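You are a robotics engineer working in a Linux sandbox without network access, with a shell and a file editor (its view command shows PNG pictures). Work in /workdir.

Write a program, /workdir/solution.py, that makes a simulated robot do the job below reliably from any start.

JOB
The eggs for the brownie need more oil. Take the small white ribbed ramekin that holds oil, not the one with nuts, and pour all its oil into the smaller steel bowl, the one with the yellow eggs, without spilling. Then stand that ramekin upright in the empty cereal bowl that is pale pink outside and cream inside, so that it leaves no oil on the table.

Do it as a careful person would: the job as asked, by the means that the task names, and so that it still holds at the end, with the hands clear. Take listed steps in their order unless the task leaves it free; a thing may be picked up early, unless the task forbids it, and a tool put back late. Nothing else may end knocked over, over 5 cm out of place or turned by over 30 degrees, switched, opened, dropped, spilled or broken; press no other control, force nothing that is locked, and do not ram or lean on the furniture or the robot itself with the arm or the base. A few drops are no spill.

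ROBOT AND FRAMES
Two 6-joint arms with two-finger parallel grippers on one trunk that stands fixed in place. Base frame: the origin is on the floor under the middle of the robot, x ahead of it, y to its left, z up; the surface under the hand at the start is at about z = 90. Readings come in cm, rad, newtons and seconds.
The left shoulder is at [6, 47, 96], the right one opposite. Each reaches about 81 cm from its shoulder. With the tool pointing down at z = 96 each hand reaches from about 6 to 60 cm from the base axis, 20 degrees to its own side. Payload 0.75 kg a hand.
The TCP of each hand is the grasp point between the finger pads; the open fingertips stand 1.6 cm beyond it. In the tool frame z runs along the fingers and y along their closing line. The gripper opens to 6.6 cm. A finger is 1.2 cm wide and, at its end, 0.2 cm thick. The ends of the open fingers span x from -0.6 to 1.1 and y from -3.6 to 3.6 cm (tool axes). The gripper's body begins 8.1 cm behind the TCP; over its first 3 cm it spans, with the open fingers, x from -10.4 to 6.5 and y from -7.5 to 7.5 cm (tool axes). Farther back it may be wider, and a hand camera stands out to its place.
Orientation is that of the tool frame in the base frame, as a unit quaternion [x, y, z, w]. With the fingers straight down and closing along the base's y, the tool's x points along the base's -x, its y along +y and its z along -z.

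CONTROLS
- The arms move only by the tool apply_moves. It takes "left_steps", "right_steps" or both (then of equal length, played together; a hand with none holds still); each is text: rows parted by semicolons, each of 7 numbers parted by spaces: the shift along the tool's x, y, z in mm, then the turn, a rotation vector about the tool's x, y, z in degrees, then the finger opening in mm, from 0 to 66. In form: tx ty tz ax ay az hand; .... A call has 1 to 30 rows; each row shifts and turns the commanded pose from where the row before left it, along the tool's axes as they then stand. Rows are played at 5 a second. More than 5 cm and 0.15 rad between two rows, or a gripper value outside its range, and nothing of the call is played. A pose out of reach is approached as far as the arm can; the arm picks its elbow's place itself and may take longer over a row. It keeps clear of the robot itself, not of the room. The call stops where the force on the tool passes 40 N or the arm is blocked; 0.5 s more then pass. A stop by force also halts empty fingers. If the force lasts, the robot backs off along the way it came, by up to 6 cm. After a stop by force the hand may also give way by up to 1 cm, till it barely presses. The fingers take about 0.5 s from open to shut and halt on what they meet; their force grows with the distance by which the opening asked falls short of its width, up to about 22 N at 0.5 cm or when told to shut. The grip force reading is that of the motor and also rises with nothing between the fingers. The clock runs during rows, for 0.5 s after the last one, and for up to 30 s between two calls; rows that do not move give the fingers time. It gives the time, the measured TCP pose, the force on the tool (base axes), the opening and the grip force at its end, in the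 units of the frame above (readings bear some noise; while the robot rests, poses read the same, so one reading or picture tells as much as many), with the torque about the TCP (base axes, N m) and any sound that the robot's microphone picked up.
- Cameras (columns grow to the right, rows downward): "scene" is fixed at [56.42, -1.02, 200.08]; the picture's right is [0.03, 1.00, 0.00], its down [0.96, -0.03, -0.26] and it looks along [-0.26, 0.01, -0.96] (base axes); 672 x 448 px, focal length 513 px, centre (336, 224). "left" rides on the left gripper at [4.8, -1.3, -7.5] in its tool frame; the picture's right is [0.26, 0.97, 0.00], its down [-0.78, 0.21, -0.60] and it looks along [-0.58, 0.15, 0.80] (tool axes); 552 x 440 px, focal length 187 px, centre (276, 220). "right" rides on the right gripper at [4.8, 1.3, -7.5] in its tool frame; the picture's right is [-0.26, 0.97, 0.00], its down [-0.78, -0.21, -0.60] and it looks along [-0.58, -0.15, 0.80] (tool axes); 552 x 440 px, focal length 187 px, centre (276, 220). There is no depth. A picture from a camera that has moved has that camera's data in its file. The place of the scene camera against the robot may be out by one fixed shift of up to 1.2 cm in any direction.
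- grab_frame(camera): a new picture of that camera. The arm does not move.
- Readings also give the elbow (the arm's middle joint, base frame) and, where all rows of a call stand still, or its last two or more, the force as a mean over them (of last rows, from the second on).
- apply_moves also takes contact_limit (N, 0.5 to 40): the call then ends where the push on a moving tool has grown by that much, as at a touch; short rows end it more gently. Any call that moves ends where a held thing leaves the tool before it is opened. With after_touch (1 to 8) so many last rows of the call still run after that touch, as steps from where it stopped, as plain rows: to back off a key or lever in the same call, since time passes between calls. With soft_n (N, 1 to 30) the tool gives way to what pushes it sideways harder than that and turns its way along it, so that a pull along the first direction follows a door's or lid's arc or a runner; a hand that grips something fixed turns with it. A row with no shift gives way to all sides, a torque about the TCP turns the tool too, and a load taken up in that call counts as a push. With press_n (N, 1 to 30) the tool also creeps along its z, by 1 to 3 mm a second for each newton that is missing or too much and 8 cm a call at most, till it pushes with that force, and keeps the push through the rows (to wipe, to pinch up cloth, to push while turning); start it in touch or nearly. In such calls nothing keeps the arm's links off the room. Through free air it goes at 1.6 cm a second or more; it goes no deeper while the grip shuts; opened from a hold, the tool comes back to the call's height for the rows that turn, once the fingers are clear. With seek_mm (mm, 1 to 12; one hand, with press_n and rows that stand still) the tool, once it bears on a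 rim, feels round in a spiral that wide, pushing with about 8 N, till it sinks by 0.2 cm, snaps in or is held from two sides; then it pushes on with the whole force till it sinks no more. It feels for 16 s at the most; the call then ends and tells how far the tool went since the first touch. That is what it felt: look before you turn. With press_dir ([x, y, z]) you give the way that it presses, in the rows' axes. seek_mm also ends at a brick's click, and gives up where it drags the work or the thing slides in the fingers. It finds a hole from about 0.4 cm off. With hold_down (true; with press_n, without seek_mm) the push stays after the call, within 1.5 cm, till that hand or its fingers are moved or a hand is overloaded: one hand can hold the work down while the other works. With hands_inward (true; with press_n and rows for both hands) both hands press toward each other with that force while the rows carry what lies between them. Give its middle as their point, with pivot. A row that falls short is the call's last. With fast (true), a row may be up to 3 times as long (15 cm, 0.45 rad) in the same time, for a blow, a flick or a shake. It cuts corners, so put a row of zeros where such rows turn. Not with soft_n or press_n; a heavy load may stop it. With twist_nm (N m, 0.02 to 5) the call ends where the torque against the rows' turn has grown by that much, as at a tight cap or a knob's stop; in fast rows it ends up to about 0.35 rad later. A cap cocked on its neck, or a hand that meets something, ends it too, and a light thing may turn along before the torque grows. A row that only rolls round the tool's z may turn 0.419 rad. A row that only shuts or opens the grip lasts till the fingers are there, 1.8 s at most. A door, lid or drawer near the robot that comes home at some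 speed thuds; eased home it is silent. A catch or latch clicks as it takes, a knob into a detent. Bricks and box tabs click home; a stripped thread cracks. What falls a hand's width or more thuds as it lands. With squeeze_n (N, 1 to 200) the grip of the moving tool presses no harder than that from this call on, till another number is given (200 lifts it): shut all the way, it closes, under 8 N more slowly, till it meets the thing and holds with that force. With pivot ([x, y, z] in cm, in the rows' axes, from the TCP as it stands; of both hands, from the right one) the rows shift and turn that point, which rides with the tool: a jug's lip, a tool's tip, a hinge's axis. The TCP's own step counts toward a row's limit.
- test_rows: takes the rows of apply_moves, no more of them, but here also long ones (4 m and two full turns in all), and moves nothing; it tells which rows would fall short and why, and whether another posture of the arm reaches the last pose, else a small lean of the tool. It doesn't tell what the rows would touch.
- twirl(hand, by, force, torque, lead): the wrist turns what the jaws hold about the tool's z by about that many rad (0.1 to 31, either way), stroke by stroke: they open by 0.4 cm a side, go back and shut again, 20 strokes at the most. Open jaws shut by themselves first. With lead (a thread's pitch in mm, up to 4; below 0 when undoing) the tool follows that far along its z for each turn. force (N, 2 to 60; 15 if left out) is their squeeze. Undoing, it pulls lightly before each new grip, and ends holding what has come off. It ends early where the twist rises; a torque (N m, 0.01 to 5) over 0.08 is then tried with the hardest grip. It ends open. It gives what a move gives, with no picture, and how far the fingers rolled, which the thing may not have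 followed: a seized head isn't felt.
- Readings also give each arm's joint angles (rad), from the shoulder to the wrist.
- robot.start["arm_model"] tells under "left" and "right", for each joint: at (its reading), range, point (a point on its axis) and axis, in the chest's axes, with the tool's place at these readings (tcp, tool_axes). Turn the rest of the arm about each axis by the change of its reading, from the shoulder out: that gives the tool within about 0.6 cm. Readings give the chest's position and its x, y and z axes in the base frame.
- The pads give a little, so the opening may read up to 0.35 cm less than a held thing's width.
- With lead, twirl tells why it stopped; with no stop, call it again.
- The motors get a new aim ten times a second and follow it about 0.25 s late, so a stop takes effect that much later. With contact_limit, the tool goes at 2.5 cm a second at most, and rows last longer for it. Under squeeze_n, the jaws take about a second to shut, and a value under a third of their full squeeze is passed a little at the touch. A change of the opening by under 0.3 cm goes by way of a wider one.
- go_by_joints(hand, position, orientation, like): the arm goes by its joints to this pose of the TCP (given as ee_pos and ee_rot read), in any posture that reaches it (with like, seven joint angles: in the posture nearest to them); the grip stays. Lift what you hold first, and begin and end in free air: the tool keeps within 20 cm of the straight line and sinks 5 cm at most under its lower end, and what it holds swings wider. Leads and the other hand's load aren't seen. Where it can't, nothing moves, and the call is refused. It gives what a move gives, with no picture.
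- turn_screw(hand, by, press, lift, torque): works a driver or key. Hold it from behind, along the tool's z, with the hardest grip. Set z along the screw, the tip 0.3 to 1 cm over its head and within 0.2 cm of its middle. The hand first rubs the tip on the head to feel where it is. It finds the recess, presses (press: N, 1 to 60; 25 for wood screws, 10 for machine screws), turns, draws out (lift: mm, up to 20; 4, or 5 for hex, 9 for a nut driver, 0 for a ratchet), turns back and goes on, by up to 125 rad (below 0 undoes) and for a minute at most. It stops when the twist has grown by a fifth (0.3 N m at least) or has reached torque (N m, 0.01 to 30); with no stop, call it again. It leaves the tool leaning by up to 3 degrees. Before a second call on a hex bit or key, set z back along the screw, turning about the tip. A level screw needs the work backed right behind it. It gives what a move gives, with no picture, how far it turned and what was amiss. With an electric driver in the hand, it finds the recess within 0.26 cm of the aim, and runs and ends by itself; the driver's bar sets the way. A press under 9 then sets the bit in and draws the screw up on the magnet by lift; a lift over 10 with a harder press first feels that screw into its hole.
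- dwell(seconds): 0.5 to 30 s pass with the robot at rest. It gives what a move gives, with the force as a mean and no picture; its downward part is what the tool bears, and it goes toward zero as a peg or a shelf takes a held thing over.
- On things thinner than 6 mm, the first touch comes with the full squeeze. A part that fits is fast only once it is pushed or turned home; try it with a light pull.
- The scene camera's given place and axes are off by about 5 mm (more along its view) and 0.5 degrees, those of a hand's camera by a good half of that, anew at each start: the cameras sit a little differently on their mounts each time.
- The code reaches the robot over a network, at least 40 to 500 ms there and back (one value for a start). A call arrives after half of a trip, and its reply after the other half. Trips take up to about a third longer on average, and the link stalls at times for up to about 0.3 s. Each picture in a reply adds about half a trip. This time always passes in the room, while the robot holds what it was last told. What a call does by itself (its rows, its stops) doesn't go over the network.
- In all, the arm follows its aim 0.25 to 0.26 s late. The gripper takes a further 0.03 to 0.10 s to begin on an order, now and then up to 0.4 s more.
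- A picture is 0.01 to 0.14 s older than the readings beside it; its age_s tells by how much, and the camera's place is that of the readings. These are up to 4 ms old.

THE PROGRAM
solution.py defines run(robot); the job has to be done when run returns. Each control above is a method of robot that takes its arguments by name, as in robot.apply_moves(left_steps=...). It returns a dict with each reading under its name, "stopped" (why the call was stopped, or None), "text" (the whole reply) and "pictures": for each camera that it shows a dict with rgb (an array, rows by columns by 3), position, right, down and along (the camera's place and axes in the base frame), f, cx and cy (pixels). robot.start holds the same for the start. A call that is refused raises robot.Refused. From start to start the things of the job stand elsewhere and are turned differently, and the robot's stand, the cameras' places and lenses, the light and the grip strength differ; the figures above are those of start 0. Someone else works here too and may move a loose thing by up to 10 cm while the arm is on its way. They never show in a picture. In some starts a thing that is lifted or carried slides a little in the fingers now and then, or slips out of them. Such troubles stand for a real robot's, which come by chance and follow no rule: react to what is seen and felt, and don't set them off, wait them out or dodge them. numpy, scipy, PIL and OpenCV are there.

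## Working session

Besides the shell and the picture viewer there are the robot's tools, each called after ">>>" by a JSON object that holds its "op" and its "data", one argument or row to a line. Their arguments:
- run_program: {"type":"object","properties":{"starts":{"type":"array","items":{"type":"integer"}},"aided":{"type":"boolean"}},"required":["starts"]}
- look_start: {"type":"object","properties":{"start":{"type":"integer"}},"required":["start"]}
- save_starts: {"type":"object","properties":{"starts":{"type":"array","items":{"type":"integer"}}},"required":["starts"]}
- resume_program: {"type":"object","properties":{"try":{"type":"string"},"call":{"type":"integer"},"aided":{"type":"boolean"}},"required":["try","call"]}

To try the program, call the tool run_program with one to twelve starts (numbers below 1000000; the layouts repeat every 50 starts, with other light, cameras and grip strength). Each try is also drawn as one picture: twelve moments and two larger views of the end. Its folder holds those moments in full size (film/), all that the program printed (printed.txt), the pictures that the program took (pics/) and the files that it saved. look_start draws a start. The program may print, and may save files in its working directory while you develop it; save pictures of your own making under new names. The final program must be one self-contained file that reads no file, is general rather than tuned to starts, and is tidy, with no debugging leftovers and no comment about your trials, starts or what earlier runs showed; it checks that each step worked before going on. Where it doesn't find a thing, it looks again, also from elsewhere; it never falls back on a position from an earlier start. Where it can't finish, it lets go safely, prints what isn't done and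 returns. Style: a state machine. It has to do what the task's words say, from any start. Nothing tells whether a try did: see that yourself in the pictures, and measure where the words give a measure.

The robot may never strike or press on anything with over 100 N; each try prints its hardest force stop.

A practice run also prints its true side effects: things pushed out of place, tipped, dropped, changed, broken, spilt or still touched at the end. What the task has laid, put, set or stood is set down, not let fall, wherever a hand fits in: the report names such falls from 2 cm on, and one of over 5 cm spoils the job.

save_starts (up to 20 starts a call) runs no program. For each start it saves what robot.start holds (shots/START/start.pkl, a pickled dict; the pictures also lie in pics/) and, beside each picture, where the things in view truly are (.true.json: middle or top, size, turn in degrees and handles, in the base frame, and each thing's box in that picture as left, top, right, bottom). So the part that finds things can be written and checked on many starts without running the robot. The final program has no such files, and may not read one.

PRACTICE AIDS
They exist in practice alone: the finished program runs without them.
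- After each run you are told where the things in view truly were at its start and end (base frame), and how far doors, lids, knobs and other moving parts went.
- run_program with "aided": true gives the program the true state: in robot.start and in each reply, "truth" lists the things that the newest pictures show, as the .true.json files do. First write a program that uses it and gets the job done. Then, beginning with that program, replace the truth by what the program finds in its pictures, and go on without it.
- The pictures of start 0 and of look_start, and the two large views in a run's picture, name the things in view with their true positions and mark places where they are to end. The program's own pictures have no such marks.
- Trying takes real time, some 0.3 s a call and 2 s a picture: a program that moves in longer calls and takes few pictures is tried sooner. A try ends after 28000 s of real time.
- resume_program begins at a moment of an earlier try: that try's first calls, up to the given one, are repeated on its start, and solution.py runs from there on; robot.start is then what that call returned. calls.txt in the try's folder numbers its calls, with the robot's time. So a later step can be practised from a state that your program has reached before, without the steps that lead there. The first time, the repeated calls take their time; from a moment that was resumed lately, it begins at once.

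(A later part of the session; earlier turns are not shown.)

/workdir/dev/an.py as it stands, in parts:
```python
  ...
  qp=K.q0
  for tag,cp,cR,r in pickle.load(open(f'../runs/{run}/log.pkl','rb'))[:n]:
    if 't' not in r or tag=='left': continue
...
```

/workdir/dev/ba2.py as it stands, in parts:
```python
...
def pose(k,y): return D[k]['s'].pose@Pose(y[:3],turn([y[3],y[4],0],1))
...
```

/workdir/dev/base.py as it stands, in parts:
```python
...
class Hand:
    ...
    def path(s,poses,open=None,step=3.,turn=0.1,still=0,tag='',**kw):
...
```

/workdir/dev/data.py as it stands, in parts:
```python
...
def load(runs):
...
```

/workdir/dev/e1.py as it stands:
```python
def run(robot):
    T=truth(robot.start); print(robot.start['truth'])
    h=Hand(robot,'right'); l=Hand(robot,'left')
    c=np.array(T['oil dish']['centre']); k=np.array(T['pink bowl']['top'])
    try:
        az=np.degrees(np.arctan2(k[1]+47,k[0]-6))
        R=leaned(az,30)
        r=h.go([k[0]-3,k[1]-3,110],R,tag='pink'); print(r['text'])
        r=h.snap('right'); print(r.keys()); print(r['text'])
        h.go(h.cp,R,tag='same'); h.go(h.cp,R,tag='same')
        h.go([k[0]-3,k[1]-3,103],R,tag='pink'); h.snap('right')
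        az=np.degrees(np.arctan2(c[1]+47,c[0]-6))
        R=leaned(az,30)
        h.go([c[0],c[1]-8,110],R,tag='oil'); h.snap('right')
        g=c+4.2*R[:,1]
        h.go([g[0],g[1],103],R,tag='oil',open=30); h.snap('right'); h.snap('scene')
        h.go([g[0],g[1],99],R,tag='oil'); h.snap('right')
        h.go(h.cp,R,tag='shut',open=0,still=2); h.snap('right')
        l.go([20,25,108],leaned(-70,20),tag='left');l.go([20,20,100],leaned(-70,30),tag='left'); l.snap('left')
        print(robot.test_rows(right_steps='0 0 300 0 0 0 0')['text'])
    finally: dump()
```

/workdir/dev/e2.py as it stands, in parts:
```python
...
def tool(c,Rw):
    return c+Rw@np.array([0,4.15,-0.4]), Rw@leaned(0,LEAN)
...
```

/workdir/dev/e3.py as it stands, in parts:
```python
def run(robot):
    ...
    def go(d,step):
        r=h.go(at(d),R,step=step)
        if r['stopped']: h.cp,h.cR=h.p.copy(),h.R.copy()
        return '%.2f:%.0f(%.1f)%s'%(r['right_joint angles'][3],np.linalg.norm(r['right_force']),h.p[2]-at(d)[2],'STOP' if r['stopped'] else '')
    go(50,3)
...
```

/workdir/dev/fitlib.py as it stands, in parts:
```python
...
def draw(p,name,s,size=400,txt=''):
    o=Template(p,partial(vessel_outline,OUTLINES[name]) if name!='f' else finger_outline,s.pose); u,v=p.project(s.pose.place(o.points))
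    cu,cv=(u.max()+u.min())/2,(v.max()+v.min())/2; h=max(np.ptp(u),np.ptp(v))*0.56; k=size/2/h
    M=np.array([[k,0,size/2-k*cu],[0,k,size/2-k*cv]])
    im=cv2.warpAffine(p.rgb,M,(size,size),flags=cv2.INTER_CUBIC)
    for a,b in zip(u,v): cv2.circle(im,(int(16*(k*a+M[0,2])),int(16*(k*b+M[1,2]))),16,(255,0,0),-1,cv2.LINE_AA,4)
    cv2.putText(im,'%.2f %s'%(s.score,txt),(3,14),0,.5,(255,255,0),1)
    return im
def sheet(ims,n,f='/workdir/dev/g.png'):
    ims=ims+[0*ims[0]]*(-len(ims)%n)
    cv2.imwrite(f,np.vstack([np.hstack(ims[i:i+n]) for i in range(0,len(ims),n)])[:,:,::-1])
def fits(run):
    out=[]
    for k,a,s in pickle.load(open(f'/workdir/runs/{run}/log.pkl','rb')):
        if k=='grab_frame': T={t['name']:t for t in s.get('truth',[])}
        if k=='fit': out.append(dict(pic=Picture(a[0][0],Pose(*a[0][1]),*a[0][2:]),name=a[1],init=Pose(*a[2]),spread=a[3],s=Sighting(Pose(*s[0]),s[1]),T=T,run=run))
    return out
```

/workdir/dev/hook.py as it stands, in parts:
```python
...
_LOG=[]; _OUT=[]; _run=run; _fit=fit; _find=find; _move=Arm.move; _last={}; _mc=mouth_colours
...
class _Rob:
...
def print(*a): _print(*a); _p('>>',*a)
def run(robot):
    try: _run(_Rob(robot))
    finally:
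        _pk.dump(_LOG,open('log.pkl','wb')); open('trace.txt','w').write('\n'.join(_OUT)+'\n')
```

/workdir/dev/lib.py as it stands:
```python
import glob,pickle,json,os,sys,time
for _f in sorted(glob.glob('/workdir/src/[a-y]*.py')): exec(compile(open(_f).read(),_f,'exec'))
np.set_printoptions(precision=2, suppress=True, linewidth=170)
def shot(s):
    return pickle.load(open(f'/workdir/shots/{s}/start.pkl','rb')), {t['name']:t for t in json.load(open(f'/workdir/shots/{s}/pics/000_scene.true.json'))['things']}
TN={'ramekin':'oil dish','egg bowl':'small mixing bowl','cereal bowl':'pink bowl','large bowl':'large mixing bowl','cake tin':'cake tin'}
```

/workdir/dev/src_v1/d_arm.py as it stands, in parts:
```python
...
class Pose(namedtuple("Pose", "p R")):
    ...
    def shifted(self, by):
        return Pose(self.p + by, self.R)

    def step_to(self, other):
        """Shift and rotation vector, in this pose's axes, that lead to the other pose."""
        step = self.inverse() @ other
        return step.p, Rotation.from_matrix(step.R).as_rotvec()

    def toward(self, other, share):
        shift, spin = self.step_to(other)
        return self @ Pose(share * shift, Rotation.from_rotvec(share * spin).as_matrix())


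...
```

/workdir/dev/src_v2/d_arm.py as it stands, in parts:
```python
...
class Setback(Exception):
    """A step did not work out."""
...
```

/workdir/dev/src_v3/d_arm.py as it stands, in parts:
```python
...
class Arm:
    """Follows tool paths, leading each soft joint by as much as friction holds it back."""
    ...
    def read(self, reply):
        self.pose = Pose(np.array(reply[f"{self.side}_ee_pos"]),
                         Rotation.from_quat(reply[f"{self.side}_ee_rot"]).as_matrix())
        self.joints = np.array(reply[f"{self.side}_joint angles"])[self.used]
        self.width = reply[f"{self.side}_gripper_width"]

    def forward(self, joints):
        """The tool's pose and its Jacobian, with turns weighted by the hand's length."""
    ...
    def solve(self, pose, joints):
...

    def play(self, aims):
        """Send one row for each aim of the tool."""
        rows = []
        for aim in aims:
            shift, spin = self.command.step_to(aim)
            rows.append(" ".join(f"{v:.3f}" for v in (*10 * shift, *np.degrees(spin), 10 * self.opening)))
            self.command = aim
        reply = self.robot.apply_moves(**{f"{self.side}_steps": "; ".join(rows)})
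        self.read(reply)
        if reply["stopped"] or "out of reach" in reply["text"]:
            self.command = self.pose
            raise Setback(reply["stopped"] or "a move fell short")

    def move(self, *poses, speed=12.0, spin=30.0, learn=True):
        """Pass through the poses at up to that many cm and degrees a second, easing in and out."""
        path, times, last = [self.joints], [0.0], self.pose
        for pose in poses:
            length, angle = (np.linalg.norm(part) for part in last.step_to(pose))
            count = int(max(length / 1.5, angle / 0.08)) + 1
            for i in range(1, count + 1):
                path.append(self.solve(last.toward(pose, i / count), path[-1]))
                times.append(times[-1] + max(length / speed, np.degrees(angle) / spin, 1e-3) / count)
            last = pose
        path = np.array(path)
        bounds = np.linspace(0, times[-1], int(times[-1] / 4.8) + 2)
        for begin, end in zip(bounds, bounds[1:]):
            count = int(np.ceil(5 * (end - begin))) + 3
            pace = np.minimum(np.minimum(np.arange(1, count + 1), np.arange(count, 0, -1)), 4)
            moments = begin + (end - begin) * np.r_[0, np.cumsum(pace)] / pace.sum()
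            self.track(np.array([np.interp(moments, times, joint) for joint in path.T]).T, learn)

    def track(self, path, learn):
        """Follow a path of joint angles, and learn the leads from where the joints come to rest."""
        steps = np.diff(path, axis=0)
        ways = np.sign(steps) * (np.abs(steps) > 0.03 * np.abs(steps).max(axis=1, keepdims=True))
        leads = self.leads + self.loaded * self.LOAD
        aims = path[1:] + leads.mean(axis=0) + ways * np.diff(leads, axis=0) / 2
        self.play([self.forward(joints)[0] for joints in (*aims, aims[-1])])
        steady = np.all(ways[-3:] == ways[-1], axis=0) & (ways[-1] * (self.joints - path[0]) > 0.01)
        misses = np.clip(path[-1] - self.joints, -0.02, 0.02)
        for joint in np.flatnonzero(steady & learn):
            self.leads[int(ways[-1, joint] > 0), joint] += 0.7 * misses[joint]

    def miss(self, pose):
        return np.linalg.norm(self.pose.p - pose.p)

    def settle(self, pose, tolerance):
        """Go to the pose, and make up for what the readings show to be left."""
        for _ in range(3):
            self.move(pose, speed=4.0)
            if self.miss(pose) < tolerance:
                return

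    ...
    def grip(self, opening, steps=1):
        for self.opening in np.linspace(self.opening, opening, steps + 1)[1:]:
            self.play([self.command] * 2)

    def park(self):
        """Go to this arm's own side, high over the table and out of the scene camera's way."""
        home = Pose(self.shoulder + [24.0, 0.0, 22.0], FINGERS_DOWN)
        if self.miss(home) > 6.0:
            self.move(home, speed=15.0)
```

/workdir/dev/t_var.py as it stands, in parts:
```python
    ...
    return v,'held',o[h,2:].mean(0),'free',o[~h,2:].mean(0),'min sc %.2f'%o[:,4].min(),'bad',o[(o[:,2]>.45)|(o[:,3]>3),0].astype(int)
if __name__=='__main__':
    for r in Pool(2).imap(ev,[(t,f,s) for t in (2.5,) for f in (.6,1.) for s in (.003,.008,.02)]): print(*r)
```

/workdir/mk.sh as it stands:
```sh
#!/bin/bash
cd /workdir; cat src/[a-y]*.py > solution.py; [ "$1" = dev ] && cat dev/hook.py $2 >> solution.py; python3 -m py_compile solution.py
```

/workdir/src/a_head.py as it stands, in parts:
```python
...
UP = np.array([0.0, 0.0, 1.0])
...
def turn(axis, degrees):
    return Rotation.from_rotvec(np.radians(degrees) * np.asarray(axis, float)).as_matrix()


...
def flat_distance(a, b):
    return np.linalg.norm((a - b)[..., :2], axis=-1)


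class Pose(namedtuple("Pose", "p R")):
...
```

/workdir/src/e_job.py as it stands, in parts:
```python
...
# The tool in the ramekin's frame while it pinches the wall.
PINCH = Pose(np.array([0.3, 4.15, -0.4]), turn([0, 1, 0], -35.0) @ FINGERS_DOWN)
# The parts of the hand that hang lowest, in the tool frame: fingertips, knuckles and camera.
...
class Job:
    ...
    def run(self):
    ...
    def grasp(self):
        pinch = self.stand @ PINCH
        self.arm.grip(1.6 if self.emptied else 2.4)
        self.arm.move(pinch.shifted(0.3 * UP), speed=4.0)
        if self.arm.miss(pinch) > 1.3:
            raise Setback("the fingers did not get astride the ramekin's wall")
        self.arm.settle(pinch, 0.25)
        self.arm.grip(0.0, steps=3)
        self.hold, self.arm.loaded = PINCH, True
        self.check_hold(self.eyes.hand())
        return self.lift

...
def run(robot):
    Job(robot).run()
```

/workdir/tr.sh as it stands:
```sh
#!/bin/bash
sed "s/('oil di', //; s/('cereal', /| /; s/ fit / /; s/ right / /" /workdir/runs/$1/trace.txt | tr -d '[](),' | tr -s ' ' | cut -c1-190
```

```bash
cd /workdir; ./tr.sh 011_start7 | grep -v 'steps farther\|== recover' | head -40; echo; ./tr.sh 011_start12 | grep -v 'steps farther' | head -120; tail -16 runs/011_start7/calls.txt | cut -c1-200 | head -6
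```

```text
== survey
 mv 1 r t 3.8 30. -47. 118. err -0.06 -0.29 0.03 F -5. 2. -3. w 6.59 el 1.50 lead -34 0 -9 9
 pic 3 scene 30.4 9.0 92.3 0 | 48.1 -18.1 93.1 0
 find full ramekin 31.6 8.6 94.6
 find cereal bowl 48.8 -18.6 96.1
 find egg bowl 49.2 3.4 99.6
== approach
 mv 5 r t 13.7 26.7 7.9 102.2 err -0.27 -0.07 -0.36 F 0. -0. 6. w 6.59 el 1.26 lead -34 11 -9 9
 pic 6 30.4 9.0 92.3 0 | 48.1 -18.1 93.1 0
 f 25.92 7.91 101.64 d -0.51 0.1 -0.2 ax 13.7 28.9 sc 0.88
 full 30.58 8.48 94.22 d -1.02 -0.12 -0.38 ax 0.4 -1.6 sc 0.64
 mv 7 r t 18.6 26.9 10.5 98.4 err -0.45 0.05 -0.09 F -6. -19. -2. w 6.59 el 1.23 lead -34 13 -12 9
 mv 8 r t 20.3 26.9 10.5 98.4 err -0.64 0.32 -0.06 F -6. -18. -2. w 6.59 el 1.22 lead -34 13 -12 9
 mv 9 r t 22.0 26.9 10.5 98.4 err -0.71 0.11 -0.34 F 7. 22. 1. w 6.59 el 1.23 lead -34 13 -12 2
 pic 10 30.4 9.0 92.3 0 | 48.1 -18.1 93.1 0
 full 30.79 8.41 94.29 d 0.21 -0.08 0.07 ax 0.6 -1.3 sc 0.64
== grasp
 mv 12 r t 27.3 27.1 10.4 94.3 err -0.95 0.82 1.93 F -1. 6. 18. w 2.38 el 1.29 lead -34 27 -12 11
>> grasp: the fingers did not get astride the ramekin's wall
 mv 12 r t 27.3 26.2 11.2 101.7 err 0. 0. -5.5 F -1. 6. 18. w 2.38 el 1.29 lead -34 27 -12 11
 mv 12 r t 27.3 26.2 11.2 101.7 err 0. 0. -5.5 F -1. 6. 18. w 2.38 el 1.29 lead -34 27 -12 11
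 mv 12 r t 27.3 26.2 11.2 101.7 err 0. 0. -5.5 F -1. 6. 18. w 2.38 el 1.29 lead -34 27 -12 11
 mv 12 r t 27.3 26.2 11.2 101.7 err 0. 0. -5.5 F -1. 6. 18. w 2.38 el 1.29 lead -34 27 -12 11
 mv 12 r t 27.3 26.2 11.2 101.7 err 0. 0. -5.5 F -1. 6. 18. w 2.38 el 1.29 lead -34 27 -12 11
 mv 12 r t 27.3 26.2 11.2 101.7 err 0. 0. -5.5 F -1. 6. 18. w 2.38 el 1.29 lead -34 27 -12 11
 mv 12 r t 27.3 26.2 11.2 101.7 err 0. 0. -5.5 F -1. 6. 18. w 2.38 el 1.29 lead -34 27 -12 11
 mv 12 r t 27.3 26.2 11.2 101.7 err 0. 0. -5.5 F -1. 6. 18. w 2.38 el 1.29 lead -34 27 -12 11
 mv 12 r t 27.3 26.2 11.2 101.7 err 0. 0. -5.5 F -1. 6. 18. w 2.38 el 1.29 lead -34 27 -12 11
 mv 12 r t 27.3 26.2 11.2 101.7 err 0. 0. -5.5 F -1. 6. 18. w 2.38 el 1.29 lead -34 27 -12 11
 mv 12 r t 27.3 26.2 11.2 101.7 err 0. 0. -5.5 F -1. 6. 18. w 2.38 el 1.29 lead -34 27 -12 11
 mv 12 r t 27.3 26.2 11.2 101.7 err 0. 0. -5.5 F -1. 6. 18. w 2.38 el 1.29 lead -34 27 -12 11
 mv 12 r t 27.3 26.2 11.2 101.7 err 0. 0. -5.5 F -1. 6. 18. w 2.38 el 1.29 lead -34 27 -12 11
>> Not done: the oil has not all been poured into the egg bowl.
>> Not done: the ramekin was not seen standing upright in the cereal bowl.

== survey
 pic 2 scene 32.2 6.0 92.3 0
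 find cereal bowl 42.4 -7.6 96.1
 find egg bowl 47.8 14.8 99.6
 find full ramekin 31.6 6.6 94.6
== approach
 mv 4 r t 10.2 26.7 6. 102.2 err 0.14 0.06 -0.27 F 0. 3. 6. w 6.6 el 1.35 lead -34 -2 -9 9
 pic 5 32.2 6.0 92.3 0 | 42.7 -8.4 93.1 0
 f 27.1 6.33 101.96 d 0.27 0.32 0.03 ax 14.3 29.6 sc 0.80
 full 32.29 7.12 95.03 d 0.69 0.52 0.43 ax -6.3 -1.5 sc 0.57
 mv 6 r t 15.8 28.7 9.2 98.8 err 0.07 0. 0.04 F -5. -15. -1. w 6.6 el 1.30 lead -34 -3 -9 9
 pic 7 32.2 6.0 92.3 0 | 42.7 -8.4 93.1 0
 full 31.77 7.07 95.14 d -0.52 -0.05 0.11 ax -5.7 -1.2 sc 0.69
== grasp
 mv 9 r t 21.6 28.2 9.1 94.7 err 0.1 -0.11 -0.12 F 1. 2. 7. w 2.41 el 1.39 lead -34 -3 -9 8
 mv 10 r t 23.3 28.2 9.1 94.4 err 0.07 -0.11 -0.17 F -0. -4. 4. w 2.41 el 1.39 lead -34 -3 -9 8
 pic 14 32.7 6.1 92.3 0 | 42.7 -8.4 93.1 0
 held 31.62 7.29 95.25 d -0.18 0.1 0.23 ax -3.8 -0.1 sc 0.60 hold 0.29 3.95 -0.76 1.7 -1.7
== lift
!! 15 't: 32.3' 'stopped in row 9 right hand: the held thing left the tool; the commanded pose is now the measured one'
 mv 15 r t 32.3 28.2 9.2 96.8 err 0.18 0.18 0.72 F 2. 4. 1. w 0.01 el 1.33 lead -34 -3 -9 8
>> lift: stopped in row 9 right hand: the held thing left the tool; the commanded pose is now the measured one
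== recover
 pic 16 33.0 6.5 92.3 0 | 42.7 -8.4 93.1 0
 pic 18 33.0 6.5 92.3 0 | 42.7 -8.4 93.1 0
 mv 19 r t 37.9 28.4 9.4 103. err 0.02 -0.1 0.58 F 0. 1. -8. w 0.6 el 1.20 lead -34 -3 -9 8
 mv 20 r t 40.1 28.4 9.3 107. err -0.03 -0.06 0.53 F -5. -15. -8. w 0.6 el 1.09 lead -34 -3 -10 8
== survey
 mv 21 r t 45.7 30. -47. 118. err -0.27 -0.16 0.03 F -9. 1. -12. w 0.6 el 1.50 lead -34 -3 -10 8
 pic 23 scene 33.0 6.5 92.3 0
 find cereal bowl 42.4 -7.6 96.1
 find egg bowl 47.6 14.8 99.6
 find full ramekin 32.4 7.2 94.6
== approach
 mv 25 r t 56.1 27.5 6.6 102.2 err -0.4 0.01 0.23 F 1. 3. 7. w 6.58 el 1.31 lead -34 11 -10 8
 pic 26 33.0 6.5 92.3 0 | 42.7 -8.4 93.1 0
 full 33.45 7.74 94.82 d 1.05 0.54 0.22 ax -6.4 -2.9 sc 0.59
 mv 27 r t 60.9 29.9 9.9 98.6 err -0.7 0.4 0.44 F -4. -12. -1. w 6.58 el 1.26 lead -34 11 -2 8
 mv 28 r t 62.9 29.9 9.9 98.6 err -0.72 0.34 -0.02 F 1. 5. 6. w 6.58 el 1.28 lead -34 11 -2 5
 mv 29 r t 64.8 29.9 9.9 98.6 err -0.86 0.23 -0.2 F -5. -12. -1. w 6.58 el 1.28 lead -34 11 -2 5
 pic 30 33.0 6.5 92.3 0 | 42.7 -8.4 93.1 0
 full 32.58 7.64 95.18 d -0.88 -0.1 0.36 ax -5.5 -1.2 sc 0.67
== grasp
 mv 32 r t 70.5 29. 9.7 94.8 err -0.41 0.25 0.25 F 1. -2. 5. w 2.38 el 1.33 lead -34 13 -2 3
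 mv 33 r t 72.3 29. 9.7 94.5 err -0.75 0.28 0.19 F 0. 4. 6. w 2.38 el 1.34 lead -34 13 -2 3
 mv 34 r t 74.2 29. 9.7 94.5 err -0.74 0.24 -0.07 F -5. -13. 0. w 2.38 el 1.34 lead -34 13 -2 3
 mv 35 r t 75.9 29. 9.7 94.5 err -0.76 0.27 0.42 F 1. 3. -7. w 2.38 el 1.34 lead -34 13 -2 3
 pic 39 33.0 7.2 92.4 1 | 42.7 -8.4 93.1 0
 held 31.98 8.38 95.39 d 0.09 0.47 -0.46 ax -3.5 0.5 sc 0.63 hold -0.13 4. 0.04 2.8 -0.4
== lift
!! 40 't: 84.9' 'stopped in row 9 right hand: the held thing left the tool; the commanded pose is now the measured one'
 mv 40 r t 84.9 28.3 10. 97.7 err -0.33 0.16 1.68 F -0. 1. 1. w 0.0 el 1.28 lead -34 13 -2 3
>> lift: stopped in row 9 right hand: the held thing left the tool; the commanded pose is now the measured one
== recover
 pic 41 31.5 7.8 92.3 0 | 42.7 -8.4 93.1 0
 pic 43 31.5 7.8 92.3 0 | 42.7 -8.4 93.1 0
 mv 44 r t 89.9 28. 10.2 107. err -0.36 0.01 -0.26 F -6. -17. -7. w 0.61 el 1.07 lead -34 13 -13 3
== survey
 mv 45 r t 95.5 30. -47. 118. err 0.08 0.01 -0.22 F -8. 2. -12. w 0.61 el 1.49 lead -34 13 -13 3
 pic 47 scene 31.5 7.8 92.3 0
 find cereal bowl 42.4 -7.6 96.1
 find egg bowl 47.8 14.8 99.6
 find full ramekin 31. 8.6 94.6
== approach
 mv 49 r t 106.0 26.1 7.8 102.2 err -0.71 0.29 0.14 F 2. 3. 6. w 6.59 el 1.26 lead -34 15 -13 3
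 pic 50 31.5 7.8 92.3 0 | 42.7 -8.4 93.1 0
 full 31.54 8.86 95.21 d 0.54 0.26 0.61 ax -5.7 -1.5 sc 0.62
 mv 51 r t 110.8 27.9 10.9 99. err -1.08 0.59 0.13 F -6. -17. -3. w 6.59 el 1.21 lead -34 13 -9 3
 mv 52 r t 112.8 27.9 10.9 99. err -1.44 0.44 0.48 F 5. 17. -2. w 6.59 el 1.21 lead -34 13 -9 3
 mv 53 r t 114.7 27.9 10.9 99. err -1.55 0.55 0.01 F -1. -1. 4. w 6.59 el 1.22 lead -34 13 -9 3
 pic 54 31.5 7.8 92.3 0 | 42.7 -8.4 93.1 0
 full 31.14 8.91 95.27 d -0.4 0.05 0.06 ax -5.6 -1.3 sc 0.62
== grasp
 mv 56 r t 120.5 27.5 10.9 94.9 err -2.04 1.06 1.41 F -1. 8. 13. w 2.37 el 1.29 lead -34 24 -9 10
>> grasp: the fingers did not get astride the ramekin's wall
== recover
 mv 56 r t 120.5 25.5 12. 101.8 err 0. 0. -5.5 F -1. 8. 13. w 2.37 el 1.29 lead -34 24 -9 10
== recover
 mv 56 r t 120.5 25.5 12. 101.8 err 0. 0. -5.5 F -1. 8. 13. w 2.37 el 1.29 lead -34 24 -9 10
== recover
 mv 56 r t 120.5 25.5 12. 101.8 err 0. 0. -5.5 F -1. 8. 13. w 2.37 el 1.29 lead -34 24 -9 10
== recover
 mv 56 r t 120.5 25.5 12. 101.8 err 0. 0. -5.5 F -1. 8. 13. w 2.37 el 1.29 lead -34 24 -9 10
== recover
 mv 56 r t 120.5 25.5 12. 101.8 err 0. 0. -5.5 F -1. 8. 13. w 2.37 el 1.29 lead -34 24 -9 10
== recover
 mv 56 r t 120.5 25.5 12. 101.8 err 0. 0. -5.5 F -1. 8. 13. w 2.37 el 1.29 lead -34 24 -9 10
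== recover
 mv 56 r t 120.5 25.5 12. 101.8 err 0. 0. -5.5 F -1. 8. 13. w 2.37 el 1.29 lead -34 24 -9 10
== recover
 mv 56 r t 120.5 25.5 12. 101.8 err 0. 0. -5.5 F -1. 8. 13. w 2.37 el 1.29 lead -34 24 -9 10
== recover
 mv 56 r t 120.5 25.5 12. 101.8 err 0. 0. -5.5 F -1. 8. 13. w 2.37 el 1.29 lead -34 24 -9 10
== recover
 mv 56 r t 120.5 25.5 12. 101.8 err 0. 0. -5.5 F -1. 8. 13. w 2.37 el 1.29 lead -34 24 -9 10
== recover
 mv 56 r t 120.5 25.5 12. 101.8 err 0. 0. -5.5 F -1. 8. 13. w 2.37 el 1.29 lead -34 24 -9 10
>> Not done: the oil has not all been poured into the egg bowl.
>> Not done: the ramekin was not seen standing upright in the cereal bowl.
1 3.8 s apply_moves
2 5.0 s apply_moves
3 5.1 s grab_frame
4 9.7 s apply_moves
5 13.7 s apply_moves
6 13.9 s grab_frame
```

```bash
cd /workdir/dev; cat > joints.py <<'E'
from lib import *
def replay(run):
    n=int(run.split('start')[1]); L=pickle.load(open(f'../runs/{run}/log.pkl','rb'))
    st=L[0][2] if L[0][0]=='start' else shot(n)[0]
    class R: start=st
    arm=Arm(R,'right'); C=arm.pose; i=0; out=[]
    for k,a,r in L:
        if k in('fit','start'): continue
        i+=1
        if k=='apply_moves' and 'right_steps' in a:
            q0=arm.joints.copy(); Q=[]; q=q0
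            for row in a['right_steps'].split(';'):
                v=np.array(row.split(),float); C=C@Pose(v[:3]/10,turn(v[3:6],1.0))
                try: q=arm.solve(C,q)
                except Setback: pass
                Q.append(q)
            arm.read(r); out.append(dict(i=i,t=r['t'],q0=q0,Q=np.array(Q),q=arm.joints.copy(),F=r['right_force'],w=arm.width,stop=r['stopped'],fk=arm.forward(arm.joints)[0].p-arm.pose.p,pose=arm.pose))
            if r['stopped']: C=arm.pose
    return out
if __name__=='__main__':
    for o in replay(sys.argv[1])[int(sys.argv[2]):int(sys.argv[3])]:
        f=lambda x:' '.join('%4d'%v for v in np.round(1000*x))
        print('%2d n%2d'%(o['i'],len(o['Q'])),'moved',f(o['q']-o['q0']),'| cmd-q',f(o['Q'][-1]-o['q']),'| fk',o['fk'].round(1),'STOP' if o['stop'] else '')
E
python3 joints.py 011_start7 0 20; python3 joints.py 011_start12 0 60
```

```text
 1 n16 moved -1062 -584  771   12 -208 -1053 | cmd-q   21   10   -8  -14    0   11 | fk [-0. -0.  0.] 
 2 n 2 moved    0    1   -1    0    0    0 | cmd-q   21    9   -7  -14    0   11 | fk [ 0. -0.  0.] 
 4 n17 moved  961  128  118  -37 -600  360 | cmd-q    6   16  -12   -4   -2    1 | fk [-0.  0.  0.] 
 5 n17 moved  297  605 -357  -52 -480 -225 | cmd-q    1   11    1    5   -3   -2 | fk [-0.  0.  0.] 
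 7 n10 moved    9   98  -30   16  -96   17 | cmd-q    0   14  -14    4   -5   -2 | fk [-0. -0.  0.] 
 8 n 5 moved    5    5   -9   -2    0    5 | cmd-q   -2   11   -8    3   -6   -4 | fk [-0.   0.   0.1] 
 9 n 5 moved    0   -3   14   -2   -4    2 | cmd-q   -2  -33   -1    7   -2   -6 | fk [-0. -0.  0.] 
11 n 2 moved    0   -2    0   -2    0    0 | cmd-q   -2  -31   -1    9   -2   -6 | fk [-0.   0.   0.1] 
12 n 9 moved    3   18   54   -7 -111    4 | cmd-q  -10   34   15   16    3   -9 | fk [ 0. -0. -0.] 
 1 n 2 moved    0    0    0    0    0    0 | cmd-q    2   -1    1   -1   -1   -2 | fk [ 0. -0.  0.] 
 3 n17 moved  929  134   72  -28 -561  333 | cmd-q   -1    2   -3    5  -12   -5 | fk [-0. -0.  0.] 
 4 n17 moved  287  548 -302  -46 -504 -206 | cmd-q   -1   -4    8    9   -7    1 | fk [ 0. -0.  0.] 
 6 n11 moved   14  119  -49 -134 -129   71 | cmd-q    1   -3   -9    6   -7    0 | fk [-0.  -0.  -0.1] 
 8 n 2 moved    0    3   -9   -4    5    0 | cmd-q    1   -6    0   10  -12    0 | fk [ 0. -0. -0.] 
 9 n10 moved    7   30   91  -28  -99   46 | cmd-q    2   -4    7   13  -12   -4 | fk [ 0. -0. -0.] 
10 n 5 moved    0    5    2   -1   -4    0 | cmd-q    2   -6    9    9  -19   -6 | fk [ 0. -0. -0.] 
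11 n 2 moved    2    0    0    0   -9   -5 | cmd-q    0   -6    9    9  -10   -1 | fk [-0.1 -0.   0. ] 
12 n 2 moved    0    0    0    1   -1   -2 | cmd-q    0   -6    9    8   -9    1 | fk [-0.  -0.   0.1] 
13 n 2 moved    0    0    0    0    0    0 | cmd-q    0   -6    9    8   -9    2 | fk [-0.  -0.   0.1] 
15 n 9 moved    0  -26  -62   11   76  -21 | cmd-q   -1  -47    0   15  -10  -10 | fk [ 0.  -0.   0.1] STOP
17 n 2 moved    0    0    0    2    0   -2 | cmd-q    1    1   -1   -2    2    2 | fk [ 0. -0.  0.] 
19 n14 moved    0  -43 -127   31  154  -43 | cmd-q    0  -21  -18    9   10  -10 | fk [ 0. -0. -0.] 
20 n 7 moved    0  -11 -112   19  108  -25 | cmd-q    0    7  -11    3    4   -6 | fk [ 0.  -0.   0.1] 
21 n24 moved -1277 -754  414  220 1026 -176 | cmd-q   35   11  -22  -29    9   26 | fk [-0. -0. -0.] 
22 n 2 moved   -7    0    0    0    0   -4 | cmd-q   42   11  -22  -29    9   30 | fk [-0. -0. -0.] 
24 n17 moved  947  108  134  -26 -624  348 | cmd-q   14   23  -19  -11    4    9 | fk [ 0.  -0.1 -0. ] 
25 n17 moved  313  590 -328  -87 -479 -199 | cmd-q    2   16    4    2   -3    3 | fk [-0.  -0.  -0.1] 
27 n12 moved    8  124  -45 -112 -165   49 | cmd-q    0   11    1  -10  -12   12 | fk [ 0.  -0.  -0.1] 
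28 n 6 moved    4    0   16  -19  -18   21 | cmd-q   -4   12    3    2   -1    2 | fk [-0.  0. -0.] 
29 n 6 moved   -2    0    0   14   11    1 | cmd-q   -2   12   -6   -1    4    1 | fk [ 0.  -0.1 -0. ] 
31 n 2 moved    0    2   -2    2    3    0 | cmd-q   -2   10   -4   -3    1    1 | fk [ 0.  -0.  -0.1] 
32 n 9 moved   11   30   59  -37  -68   40 | cmd-q    1   14    3    2    3    1 | fk [-0.   0.  -0.1] 
33 n 5 moved    7    3    4   -5    0    6 | cmd-q   -5   16    3    6    0   -3 | fk [-0.1  0.  -0. ] 
34 n 6 moved   -4    4    0   10    2   -4 | cmd-q   -1   12   -3   -5   -2    7 | fk [ 0.  -0.  -0.1] 
35 n 5 moved    0   -7   -2    4    2    0 | cmd-q   -1  -28   -1   -8   -4    7 | fk [ 0.  -0.  -0.1] 
36 n 2 moved    0   -4    0   -9    0    4 | cmd-q   -1  -24   -1    1   -4    3 | fk [ 0. -0. -0.] 
37 n 2 moved    0    0   -2    7    0    0 | cmd-q   -1  -24    1   -6   -4    3 | fk [-0.  0. -0.] 
38 n 2 moved    0    0    0   -4    1    7 | cmd-q   -1  -24    1   -2   -5   -4 | fk [ 0.  -0.  -0.1] 
40 n 9 moved    7  -47  -54   18   72  -18 | cmd-q    0  -26   -3    0    0    0 | fk [-0. -0. -0.] STOP
42 n 2 moved    0    0    0    0    0    0 | cmd-q    0    0   -1   -2    0    3 | fk [-0. -0. -0.] 
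44 n11 moved    5  -23 -211   38  230  -50 | cmd-q    2   18  -17   -1   15    0 | fk [ 0.1 -0.   0. ] 
45 n24 moved -1277 -761  424  201 1039 -189 | cmd-q   37    8  -18  -34   12   23 | fk [-0.  0. -0.] 
46 n 2 moved    0    0    0   -7    0   -5 | cmd-q   37    8  -18  -27   12   28 | fk [-0.  0. -0.] 
48 n17 moved  956  126  117  -21 -604  351 | cmd-q   12   15   -8  -13   -3    8 | fk [-0.  0.  0.] 
49 n17 moved  323  585 -351  -80 -489 -213 | cmd-q    1   13    8   -1   -6    4 | fk [-0.1  0.  -0.1] 
51 n11 moved   14  115  -50 -105 -126   45 | cmd-q    0   12   -8  -12   -1   12 | fk [-0. -0. -0.] 
52 n 6 moved    9   -9    1  -16   14   16 | cmd-q   -2  -27    7   -3    2    4 | fk [-0. -0. -0.] 
53 n 6 moved    2    5    5    2  -10   10 | cmd-q   -4   15    2    4   -2    1 | fk [-0.1  0.   0.1] 
55 n 2 moved   -4    2    0   10   -2   -7 | cmd-q    0   13    2   -6    0    8 | fk [0. 0. 0.] 
56 n10 moved   18   16   76  -31 -113   30 | cmd-q  -10   28   13  -10    3   13 | fk [-0.  -0.  -0.1] 
```

```bash
cd /workdir/dev; python3 - <<'E'
from lib import *
for d in sorted(glob.glob('../runs/0*/log.pkl')):
    try: L=pickle.load(open(d,'rb'))
    except Exception as e: print(d,'x'); continue
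    try: R=[r for k,a,r in L if k in('apply_moves','dwell')]
    except Exception: continue
    print(d[8:-8],' '.join('%.2f/%.0f'%(r['right_gripper_width'],r['right_finger_force']) for r in R if r['right_finger_force']>3))
E
cd ..; for r in 0 1 6 18; do echo $r; ./tr.sh 011_start$r | grep 'held\|>>' | sed 's/.*sc/sc/' | tr '\n' ';'; echo; done
```

```text
008_start14 0.52/32 0.52/33 0.00/25
009_start0 0.61/21 0.61/21 0.61/21 0.61/20 0.61/21 0.61/21 0.60/21 0.60/21 0.60/21 0.60/21 0.60/20 0.60/20 0.60/21 0.60/21 0.60/21 0.60/21 0.60/21 0.60/21 0.60/21 0.60/20 0.60/20 0.68/14
009_start14 0.47/33 0.47/34 0.47/33 0.47/33 0.47/33 0.47/33 0.47/33 0.47/33 0.47/33 0.47/32 0.47/33 0.47/33 0.47/33 0.47/34 0.47/33 0.47/33 0.47/33 0.47/33 0.47/33
009_start3 0.76/33 0.71/32 0.71/31 0.75/32 0.75/32 0.75/31 0.74/31 0.74/31 0.74/31 0.74/31 0.74/30 0.74/32 0.74/31 0.74/31 0.74/31 0.73/31 0.73/30 0.73/31 0.73/30 0.72/31 0.72/30 0.72/24
009_start5 
010_start14 0.72/33 0.73/33 0.73/33 0.73/33 0.72/33 0.72/33 0.72/33 0.72/33 0.72/33 0.72/33 0.64/33 0.64/33 0.64/33 0.64/33 0.64/33 0.64/33 0.64/32 0.64/33 0.58/33 0.57/33 0.57/33 0.57/33 0.57/33 0.57/33 0.57/33
010_start3 0.74/33 0.71/33 0.71/33 0.71/34 0.70/33 0.70/33 0.70/33 0.70/32 0.70/33 0.70/33 0.71/33 0.70/33 0.70/33 0.70/33 0.70/33 0.70/33 0.70/33 0.70/33 0.70/33 0.70/34 0.70/33 0.70/33 0.70/33 0.70/33
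010_start5 0.64/31 0.63/31 0.63/31 0.56/31 0.49/30 0.49/31 0.49/31 0.48/31 0.48/31 0.48/31 0.48/31 0.43/31 0.43/31 0.43/31 0.40/31 0.40/31 0.40/32 0.40/32 0.40/31 0.40/31 0.40/31 0.40/31
011_start0 0.64/22 0.63/22 0.62/22 0.62/21 0.62/22 0.62/22 0.63/22 0.63/22 0.63/22 0.63/22 0.63/21 0.62/22 0.62/22 0.62/22 0.62/22 0.62/22 0.62/22 0.62/22 0.62/22 0.62/22
011_start1 0.54/27 0.54/27 0.54/27 0.54/27 0.54/27 0.51/27 0.51/27 0.51/27 0.50/27 0.50/27 0.51/27 0.51/27 0.50/26 0.50/27 0.50/27 0.50/27 0.50/27 0.50/27 0.50/28 0.50/27
011_start12 0.72/33 0.01/25 0.58/31 0.00/25
011_start18 0.63/31 0.63/30 0.63/30 0.63/30 0.62/30 0.62/30 0.62/30 0.57/29 0.57/29 0.57/29 0.57/30 0.57/30 0.57/30 0.57/30 0.57/30 0.57/30 0.57/30 0.57/30 0.57/30 0.57/30
011_start6 0.73/26 0.73/26 0.71/26 0.70/26 0.73/25 0.73/26 0.73/26 0.72/26 0.72/26 0.72/26 0.72/26 0.72/26 0.72/26 0.72/26 0.72/26 0.72/26 0.72/26 0.72/26 0.72/26 0.72/26 0.69/26
011_start7 
0
sc 0.60 hold 0.02 4. -0.39 0.6 -1.3;sc 0.69 hold -0.09 4.17 -0.33 -1.9 -3.7;sc 0.67 hold -0.1 4.18 -0.28 -1.6 -3.7;sc 0.63 hold -0.33 4.29 -0.08 0. -4.6;sc 0.69 hold -0.14 4.19 -0.25 -1.2 -2.7;sc 0.71 hold -0.18 4.13 -0.29 -1.6 -1.9;sc 0.68 hold -0.1 4.13 -0.28 -2.8 -3.6;sc 0.63 hold -0.19 4.18 -0.2 -2.5 -3.2;sc 0.63 hold -0.42 4.3 -0.06 -1.2 -4.5;
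1
sc 0.56 hold 0.07 3.94 -0.45 0.7 0.1;sc 0.61 hold -0.05 4.05 -0.37 -0.5 0.9;sc 0.64 hold -0.05 4.04 -0.35 -0.6 0.8;sc 0.62 hold 0.05 4.06 -0.37 -0.4 0.3;sc 0.67 hold -0.08 4.13 -0.14 0.8 1. ;sc 0.61 hold -0.1 4.16 -0.23 -0.2 1.9;sc 0.64 hold -0.01 4.02 -0.36 -0.8 0.7;sc 0.64 hold -0.28 4.19 -0.06 1.2 -0.7;sc 0.61 hold -0.3 4.23 -0.04 1.2 -0.7;
6
sc 0.50 hold 0.15 4.13 -0.62 0.4 -0.5;sc 0.61 hold 0.14 4.12 -0.6 -0.7 -2.2;sc 0.62 hold -0.21 4.31 -0.33 2.3 -4.2;sc 0.63 hold -0. 4.24 -0.4 1.3 -3.5;sc 0.67 hold 0.11 4.17 -0.5 0.3 -2.1;sc 0.70 hold 0.1 4.13 -0.58 -0.1 -1.5;sc 0.63 hold -0.11 4.29 -0.33 1.6 -3.7;sc 0.57 hold -0.17 4.29 -0.29 0.8 -3.3;sc 0.63 hold -0.13 4.19 -0.34 0.6 -3.2;
18
sc 0.66 hold -0.04 4.01 -0.42 0.5 -1. ;sc 0.72 hold -0.11 4.15 -0.35 -1.6 -2.5;sc 0.70 hold -0.13 4.18 -0.34 -1.4 -2.5;sc 0.65 hold -0.11 4.15 -0.26 -1.3 -2.6;sc 0.64 hold -0.2 4.21 -0.2 -0.5 -2. ;sc 0.65 hold -0.19 4.11 -0.32 -1.6 -0.1;sc 0.64 hold -0.16 4.14 -0.29 -1.6 -1.1;sc 0.65 hold -0.49 4.33 0.01 0.4 -1.9;sc 0.65 hold -0.17 4.11 -0.32 -2.2 -1.1;
```

```bash
cd /workdir && cat > dev/ed.py <<'E'
class F:
    def __init__(s,p): s.p='/workdir/'+p; s.s=open(s.p).read()
    def rep(s,a,b):
        assert s.s.count(a)==1,(s.s.count(a),a)
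        s.s=s.s.replace(a,b); open(s.p,'w').write(s.s)
    def between(s,a,b,new):
        i=s.s.index(a); j=s.s.index(b,i); s.s=s.s[:i]+new+s.s[j:]; open(s.p,'w').write(s.s)
E
python3 - <<'E'
import sys; sys.path.insert(0,'dev')
from ed import F
f=F('src/d_arm.py')
f.between('    def play(','        self.read(reply)\n        if reply','''    def play(self, aims):
        """Send one row for each aim of the tool."""
        rows, command = [], self.command
        for aim in aims:
            shift, spin = command.step_to(aim)
            share = 1.0 / max(1.0, np.linalg.norm(shift) / 4.9, np.linalg.norm(spin) / 0.147)
            row = (*10 * share * shift, *np.degrees(share * spin), 10 * self.opening)
            rows.append(" ".join(f"{value:.3f}" for value in row))
            command = command.toward(aim, share)
        reply = self.robot.apply_moves(**{f"{self.side}_steps": "; ".join(rows)})
        self.command = command
''')
f.rep('''            self.track(np.array([np.interp(moments, times, joint) for joint in path.T]).T, learn)''','''            piece = np.array([np.interp(moments, times, joint) for joint in path.T]).T
            self.track(piece, learn and end == bounds[-1])''')
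f.between('        steady = np.all','    def miss(','''        for row, way in enumerate((-1, 1) if learn else ()):
            excess = np.clip(aims[-1] - self.joints - leads[row], -0.02, 0.02)
            turned = np.all(ways[-3:] == way, axis=0) & (way * (self.joints - path[0]) > 0.006)
            self.leads[row] += 0.7 * excess * (turned | (way * excess > 0))

''')
f.rep('''            self.move(home, speed=15.0)
''','''            self.move(home, speed=15.0, learn=False)
''')
f=F('src/e_job.py')
f.rep('[0.3, 4.15, -0.4]','[0.3, 4.15, -0.55]')
f.between('        self.arm.grip(1.6 if','        self.arm.settle(pinch, 0.25)','''        self.arm.grip(1.6 if self.emptied else 3.0)
        self.arm.settle(pinch.shifted(3.2 * UP), 0.4)
        if flat_distance(self.arm.pose.p, pinch.p) > 0.7:
            raise Setback("the fingers did not get over the ramekin's wall")
        self.arm.move(pinch.shifted(0.3 * UP), speed=3.0, learn=False)
        if self.arm.miss(pinch) > 1.3:
            raise Setback("the fingers did not get astride the ramekin's wall")
''')
f=F('dev/hook.py')
f.rep("    try: _run(_Rob(robot))","    _LOG.append(('start',None,robot.start))\n    try: _run(_Rob(robot))")
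E
./mk.sh dev; for r in 0 1 6 18; do echo $r; ./tr.sh 011_start$r | sed -n '/== aim/,/== withdraw/p' | grep -v 'held\|==' | cut -c1-110; done
```

```text
0
 pic 34 scene 39.3 6.4 105.8 2 | 51.8 -7.0 93.1 0
 find cereal bowl 52.8 -6.6 96.1
 mv 35 r t 89.7 34. 3.9 113.9 err -0.39 -0.05 0.11 F 9. 15. 1. w 0.62 el 0.73 lead -31 -5 -2 4
 mv 36 r t 92.4 34.5 5.3 107.2 err -0.27 0.19 0.13 F 6. 12. 6. w 0.62 el 0.96 lead -31 -5 -2 6
 mv 37 r t 97.0 47.2 -6.5 104.5 err -0.07 0.24 -0.52 F 14. 15. 3. w 0.62 el 1.17 lead -31 -5 -2 1
 pic 38 49.7 -8.6 102.3 2 | 51.8 -7.0 93.1 0
 cere 51.68 -7.82 95.55 d -0.6 -0.14 -0.22 ax 2.9 -0.8 sc 0.66
 mv 39 r t 102.0 48.2 -5.6 102. err -0.35 0.16 0.16 F -16. -14. -7. w 0.62 el 1.13 lead -31 -2 -5 1
 mv 40 r t 103.8 48.2 -5.6 102. err -0.08 -0.24 0. F -14. -15. -7. w 0.62 el 1.12 lead -31 -2 -5 1
 pic 41 50.7 -8.2 100.2 1 | 51.8 -7.0 93.1 0
 cere 51.71 -7.75 95.7 d 0.03 0.07 0.14 ax 3.1 -0.7 sc 0.66
 mv 42 r t 108.8 48.8 -4.8 99. err 0.03 -0.1 0.23 F 2. 2. 4. w 0.62 el 1.18 lead -31 3 -5 -3
 mv 43 r t 111.0 48.7 -4.8 97.2 err 0.07 -0.04 0.08 F 1. 2. 5. w 0.62 el 1.22 lead -31 3 -5 -2
 mv 44 r t 113.4 48.6 -4.7 96. err 0.08 0.1 0.31 F 4. 3. 7. w 0.62 el 1.24 lead -31 3 -5 -2
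 pic 45 51.2 -6.9 94.5 2 | 51.7 -7.0 93.1 1
 pic 47 51.3 -6.8 94.1 4 | 51.6 -6.9 93.1 0
 mv 48 r t 119.2 48.8 -4.8 101.7 err -0.16 -0.21 -0.94 F 1. 0. -8. w 1.1 el 1.11 lead -31 3 -5 -2
 pic 49 51.3 -6.6 94.0 4 | 51.4 -6.8 93.1 0
 empt 51.39 -7.46 95.95 d -0.33 0.29 0.1 ax 6.1 -1.8 sc 0.61
1
 pic 37 scene 43.7 2.0 106.1 3 | 50.9 -13.2 93.1 0
 find cereal bowl 50.4 -13.2 96.1
 mv 38 r t 90.8 39. 2. 112.6 err -0.12 -0.08 0.08 F 13. 16. 3. w 0.5 el 0.79 lead -25 2 8 2
 mv 39 r t 93.1 39.5 2.9 107.8 err -0.04 -0.04 0.58 F 8. 13. 7. w 0.5 el 0.94 lead -25 2 8 13
 mv 40 r t 97.3 46.1 -11.9 104.7 err -0.18 -0. 0.02 F 2. 2. 6. w 0.5 el 1.46 lead -25 2 8 5
 pic 41 48.3 -15.1 102.7 2 | 50.9 -13.2 93.1 0
 cere 50.98 -13.36 95.94 d 0.06 -0.02 -0.17 ax 0. 0. sc 0.66
 mv 42 r t 102.1 47.3 -10.9 102.4 err -0.06 -0.09 0.4 F 2. 1. 4. w 0.5 el 1.47 lead -25 7 8 5
 mv 43 r t 103.7 47.3 -10.9 102.4 err -0.05 -0.11 0.19 F 3. 1. 4. w 0.5 el 1.48 lead -25 7 8 5
 pic 44 49.7 -14.3 100.6 2 | 50.9 -13.2 93.1 0
 cere 50.94 -13.33 96.14 d -0.04 0.02 0.2 ax -0.4 0.6 sc 0.62
 mv 45 r t 108.8 48.1 -10.1 99.2 err -0.07 -0.11 -0.22 F -2. -3. 2. w 0.5 el 1.49 lead -25 6 8 3
 mv 46 r t 110.6 48.2 -10.1 97.4 err 0.01 -0.02 0.15 F 1. 1. 3. w 0.5 el 1.53 lead -25 8 8 2
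 mv 47 r t 112.8 48.2 -10.1 96.2 err 0.1 -0.02 0.17 F 1. 3. 4. w 0.5 el 1.55 lead -25 8 8 2
 pic 48 50.8 -13.5 94.4 2 | 50.9 -13.2 93.1 0
 pic 50 50.9 -13.3 94.0 3 | 50.9 -13.2 93.1 0
 mv 51 r t 118.1 48.3 -10.2 101.8 err -0.36 -0.24 -0.93 F -1. 1. -8. w 1.01 el 1.45 lead -25 8 8 2
 pic 52 50.7 -13.2 94.0 5 | 50.9 -13.2 93.1 0
 empt 50.7 -13.2 96.45 d -0.24 0.13 0.17 ax 5.4 3.6 sc 0.63
6
 pic 34 scene 43.4 -1.9 105.6 2 | 59.5 -16.5 93.1 0
 find cereal bowl 59.2 -15.8 96.1
 mv 35 r t 90.0 55.1 -15.4 104.3 err -0.14 0.18 0.51 F 9. 7. 5. w 0.72 el 1.23 lead -26 3 -8 13
 pic 36 56.9 -18.0 103.6 6 | 59.5 -16.5 93.1 0
 cere 59.16 -17.18 95.48 d -0.75 0.51 -0.14 ax 1.9 -1.7 sc 0.63
 mv 37 r t 95.0 56.1 -14.2 101.9 err 0. 0.12 0.42 F -14. -9. -4. w 0.72 el 1.18 lead -26 6 -6 13
 mv 38 r t 96.6 56.1 -14.2 101.9 err -0.15 -0.18 -0.49 F 5. 2. 6. w 0.72 el 1.19 lead -26 6 -6 7
 mv 39 r t 98.3 56.1 -14.2 101.9 err 0.06 0.05 0.14 F 4. 2. -7. w 0.72 el 1.18 lead -26 6 -2 7
 pic 40 57.9 -17.0 100.7 3 | 59.5 -16.5 93.1 0
 cere 59.28 -17.24 95.58 d 0.12 -0.06 0.09 ax 2. -2.1 sc 0.65
 mv 41 r t 103.3 57.3 -13.7 98.6 err -0.02 0.14 -0.07 F -3. 0. 3. w 0.72 el 1.18 lead -26 2 -2 7
 mv 42 r t 105.4 57.2 -13.7 96.8 err 0.18 0.19 0.42 F 3. 2. 6. w 0.72 el 1.22 lead -26 2 -2 16
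 mv 43 r t 107.0 57.2 -13.7 96.8 err -0.09 -0.01 -0.3 F 22. 14. -1. w 0.72 el 1.24 lead -26 2 -2 11
 mv 44 r t 108.7 57.2 -13.7 96.8 err -0.11 -0.03 -0.04 F -2. -1. -11. w 0.72 el 1.23 lead -26 2 0 11
 mv 45 r t 110.8 57.2 -13.6 95.6 err 0.13 0.14 0.36 F 2. 3. 6. w 0.69 el 1.25 lead -26 2 0 11
 pic 46 59.0 -16.1 94.5 3 | 59.4 -16.5 93.1 1
 pic 48 59.1 -16.1 94.1 4 | 59.2 -16.3 93.1 0
 mv 49 r t 116.0 57.4 -13.5 101.4 err 0.02 -0.06 -0.89 F -2. -1. -10. w 1.19 el 1.12 lead -26 2 0 11
 pic 50 59.1 -16.1 94.0 4 | 59.2 -16.3 93.1 0
 empt 58.96 -16.97 95.92 d -0.33 0.28 0.19 ax 5.9 -5.8 sc 0.60
18
 pic 35 scene 39.3 6.6 106.8 6 | 40.3 -6.8 93.1 0
 find cereal bowl 39.4 -7.4 96.1
 mv 36 r t 103.8 32. 1. 120.5 err -0.62 0. 0.69 F 2. 4. -7. w 0.57 el 0.48 lead -49 -19 -2 6
 mv 37 r t 107.4 34.1 5.4 109.1 err -0.62 0.03 1.66 F 4. 9. 7. w 0.57 el 0.91 lead -49 -19 -2 10
 mv 38 r t 111.3 35.3 -6. 105. err -0.32 0. 0.74 F -1. -0. 2. w 0.57 el 1.57 lead -49 -19 -2 3
 pic 39 37.8 -8.6 103.5 5 | 40.3 -6.8 93.1 0
 cere 41.14 -6.96 96.31 d 0.64 -0.68 -0.01 ax -3.2 2.8 sc 0.65
 mv 40 r t 117.0 36.4 -5.1 102.5 err -0.11 -0.04 1.17 F 1. 1. 4. w 0.57 el 1.59 lead -49 -5 -2 6
 mv 41 r t 119.2 36.4 -5.1 102.5 err -0.01 0.03 0.25 F -1. -2. 3. w 0.57 el 1.59 lead -49 -2 -2 6
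 pic 42 39.4 -8.0 100.7 2 | 40.3 -6.8 93.1 0
 cere 40.89 -6.73 96.52 d -0.24 0.23 0.21 ax -3.5 3.2 sc 0.64
 mv 43 r t 125.3 37.5 -4. 99. err -0.44 0.3 0.05 F -10. -14. -5. w 0.57 el 1.56 lead -49 1 -5 6
 mv 44 r t 127.6 37.6 -4.2 97.2 err -0.14 0.05 0.06 F 0. 2. 4. w 0.57 el 1.59 lead -49 1 -5 9
 mv 45 r t 130.2 37.7 -4.2 96. err 0.03 0.1 0.26 F -0. 1. 6. w 0.57 el 1.62 lead -49 1 -5 9
 pic 46 40.7 -7.2 94.3 1 | 40.4 -7.0 93.2 3
 pic 48 40.6 -7.2 94.0 6 | 40.4 -7.0 93.1 0
 mv 49 r t 136.7 37.6 -4.1 101.6 err -0.23 0.19 0.73 F 1. 1. -8. w 1.1 el 1.49 lead -49 1 -5 9
 pic 50 40.6 -7.2 94.0 6 | 40.4 -7.0 93.1 0
 empt 41.09 -6.93 96.63 d 0.21 -0.21 -0.04 ax -9.1 6.8 sc 0.71
```

```bash
cd /workdir/dev; python3 - <<'E'
from fitlib import *
ims=[]
for r,idx in (('011_start0',(6,8)),('011_start18',(7,8)),('011_start1',(6,8))):
    F=[f for f in fits(r) if f['name']=='held ramekin']
    ims+=[draw(F[i]['pic'],'held ramekin',F[i]['s'],540,f'{r} {i}') for i in idx]
sheet(ims,3)
E
```

```text
(no output)
```

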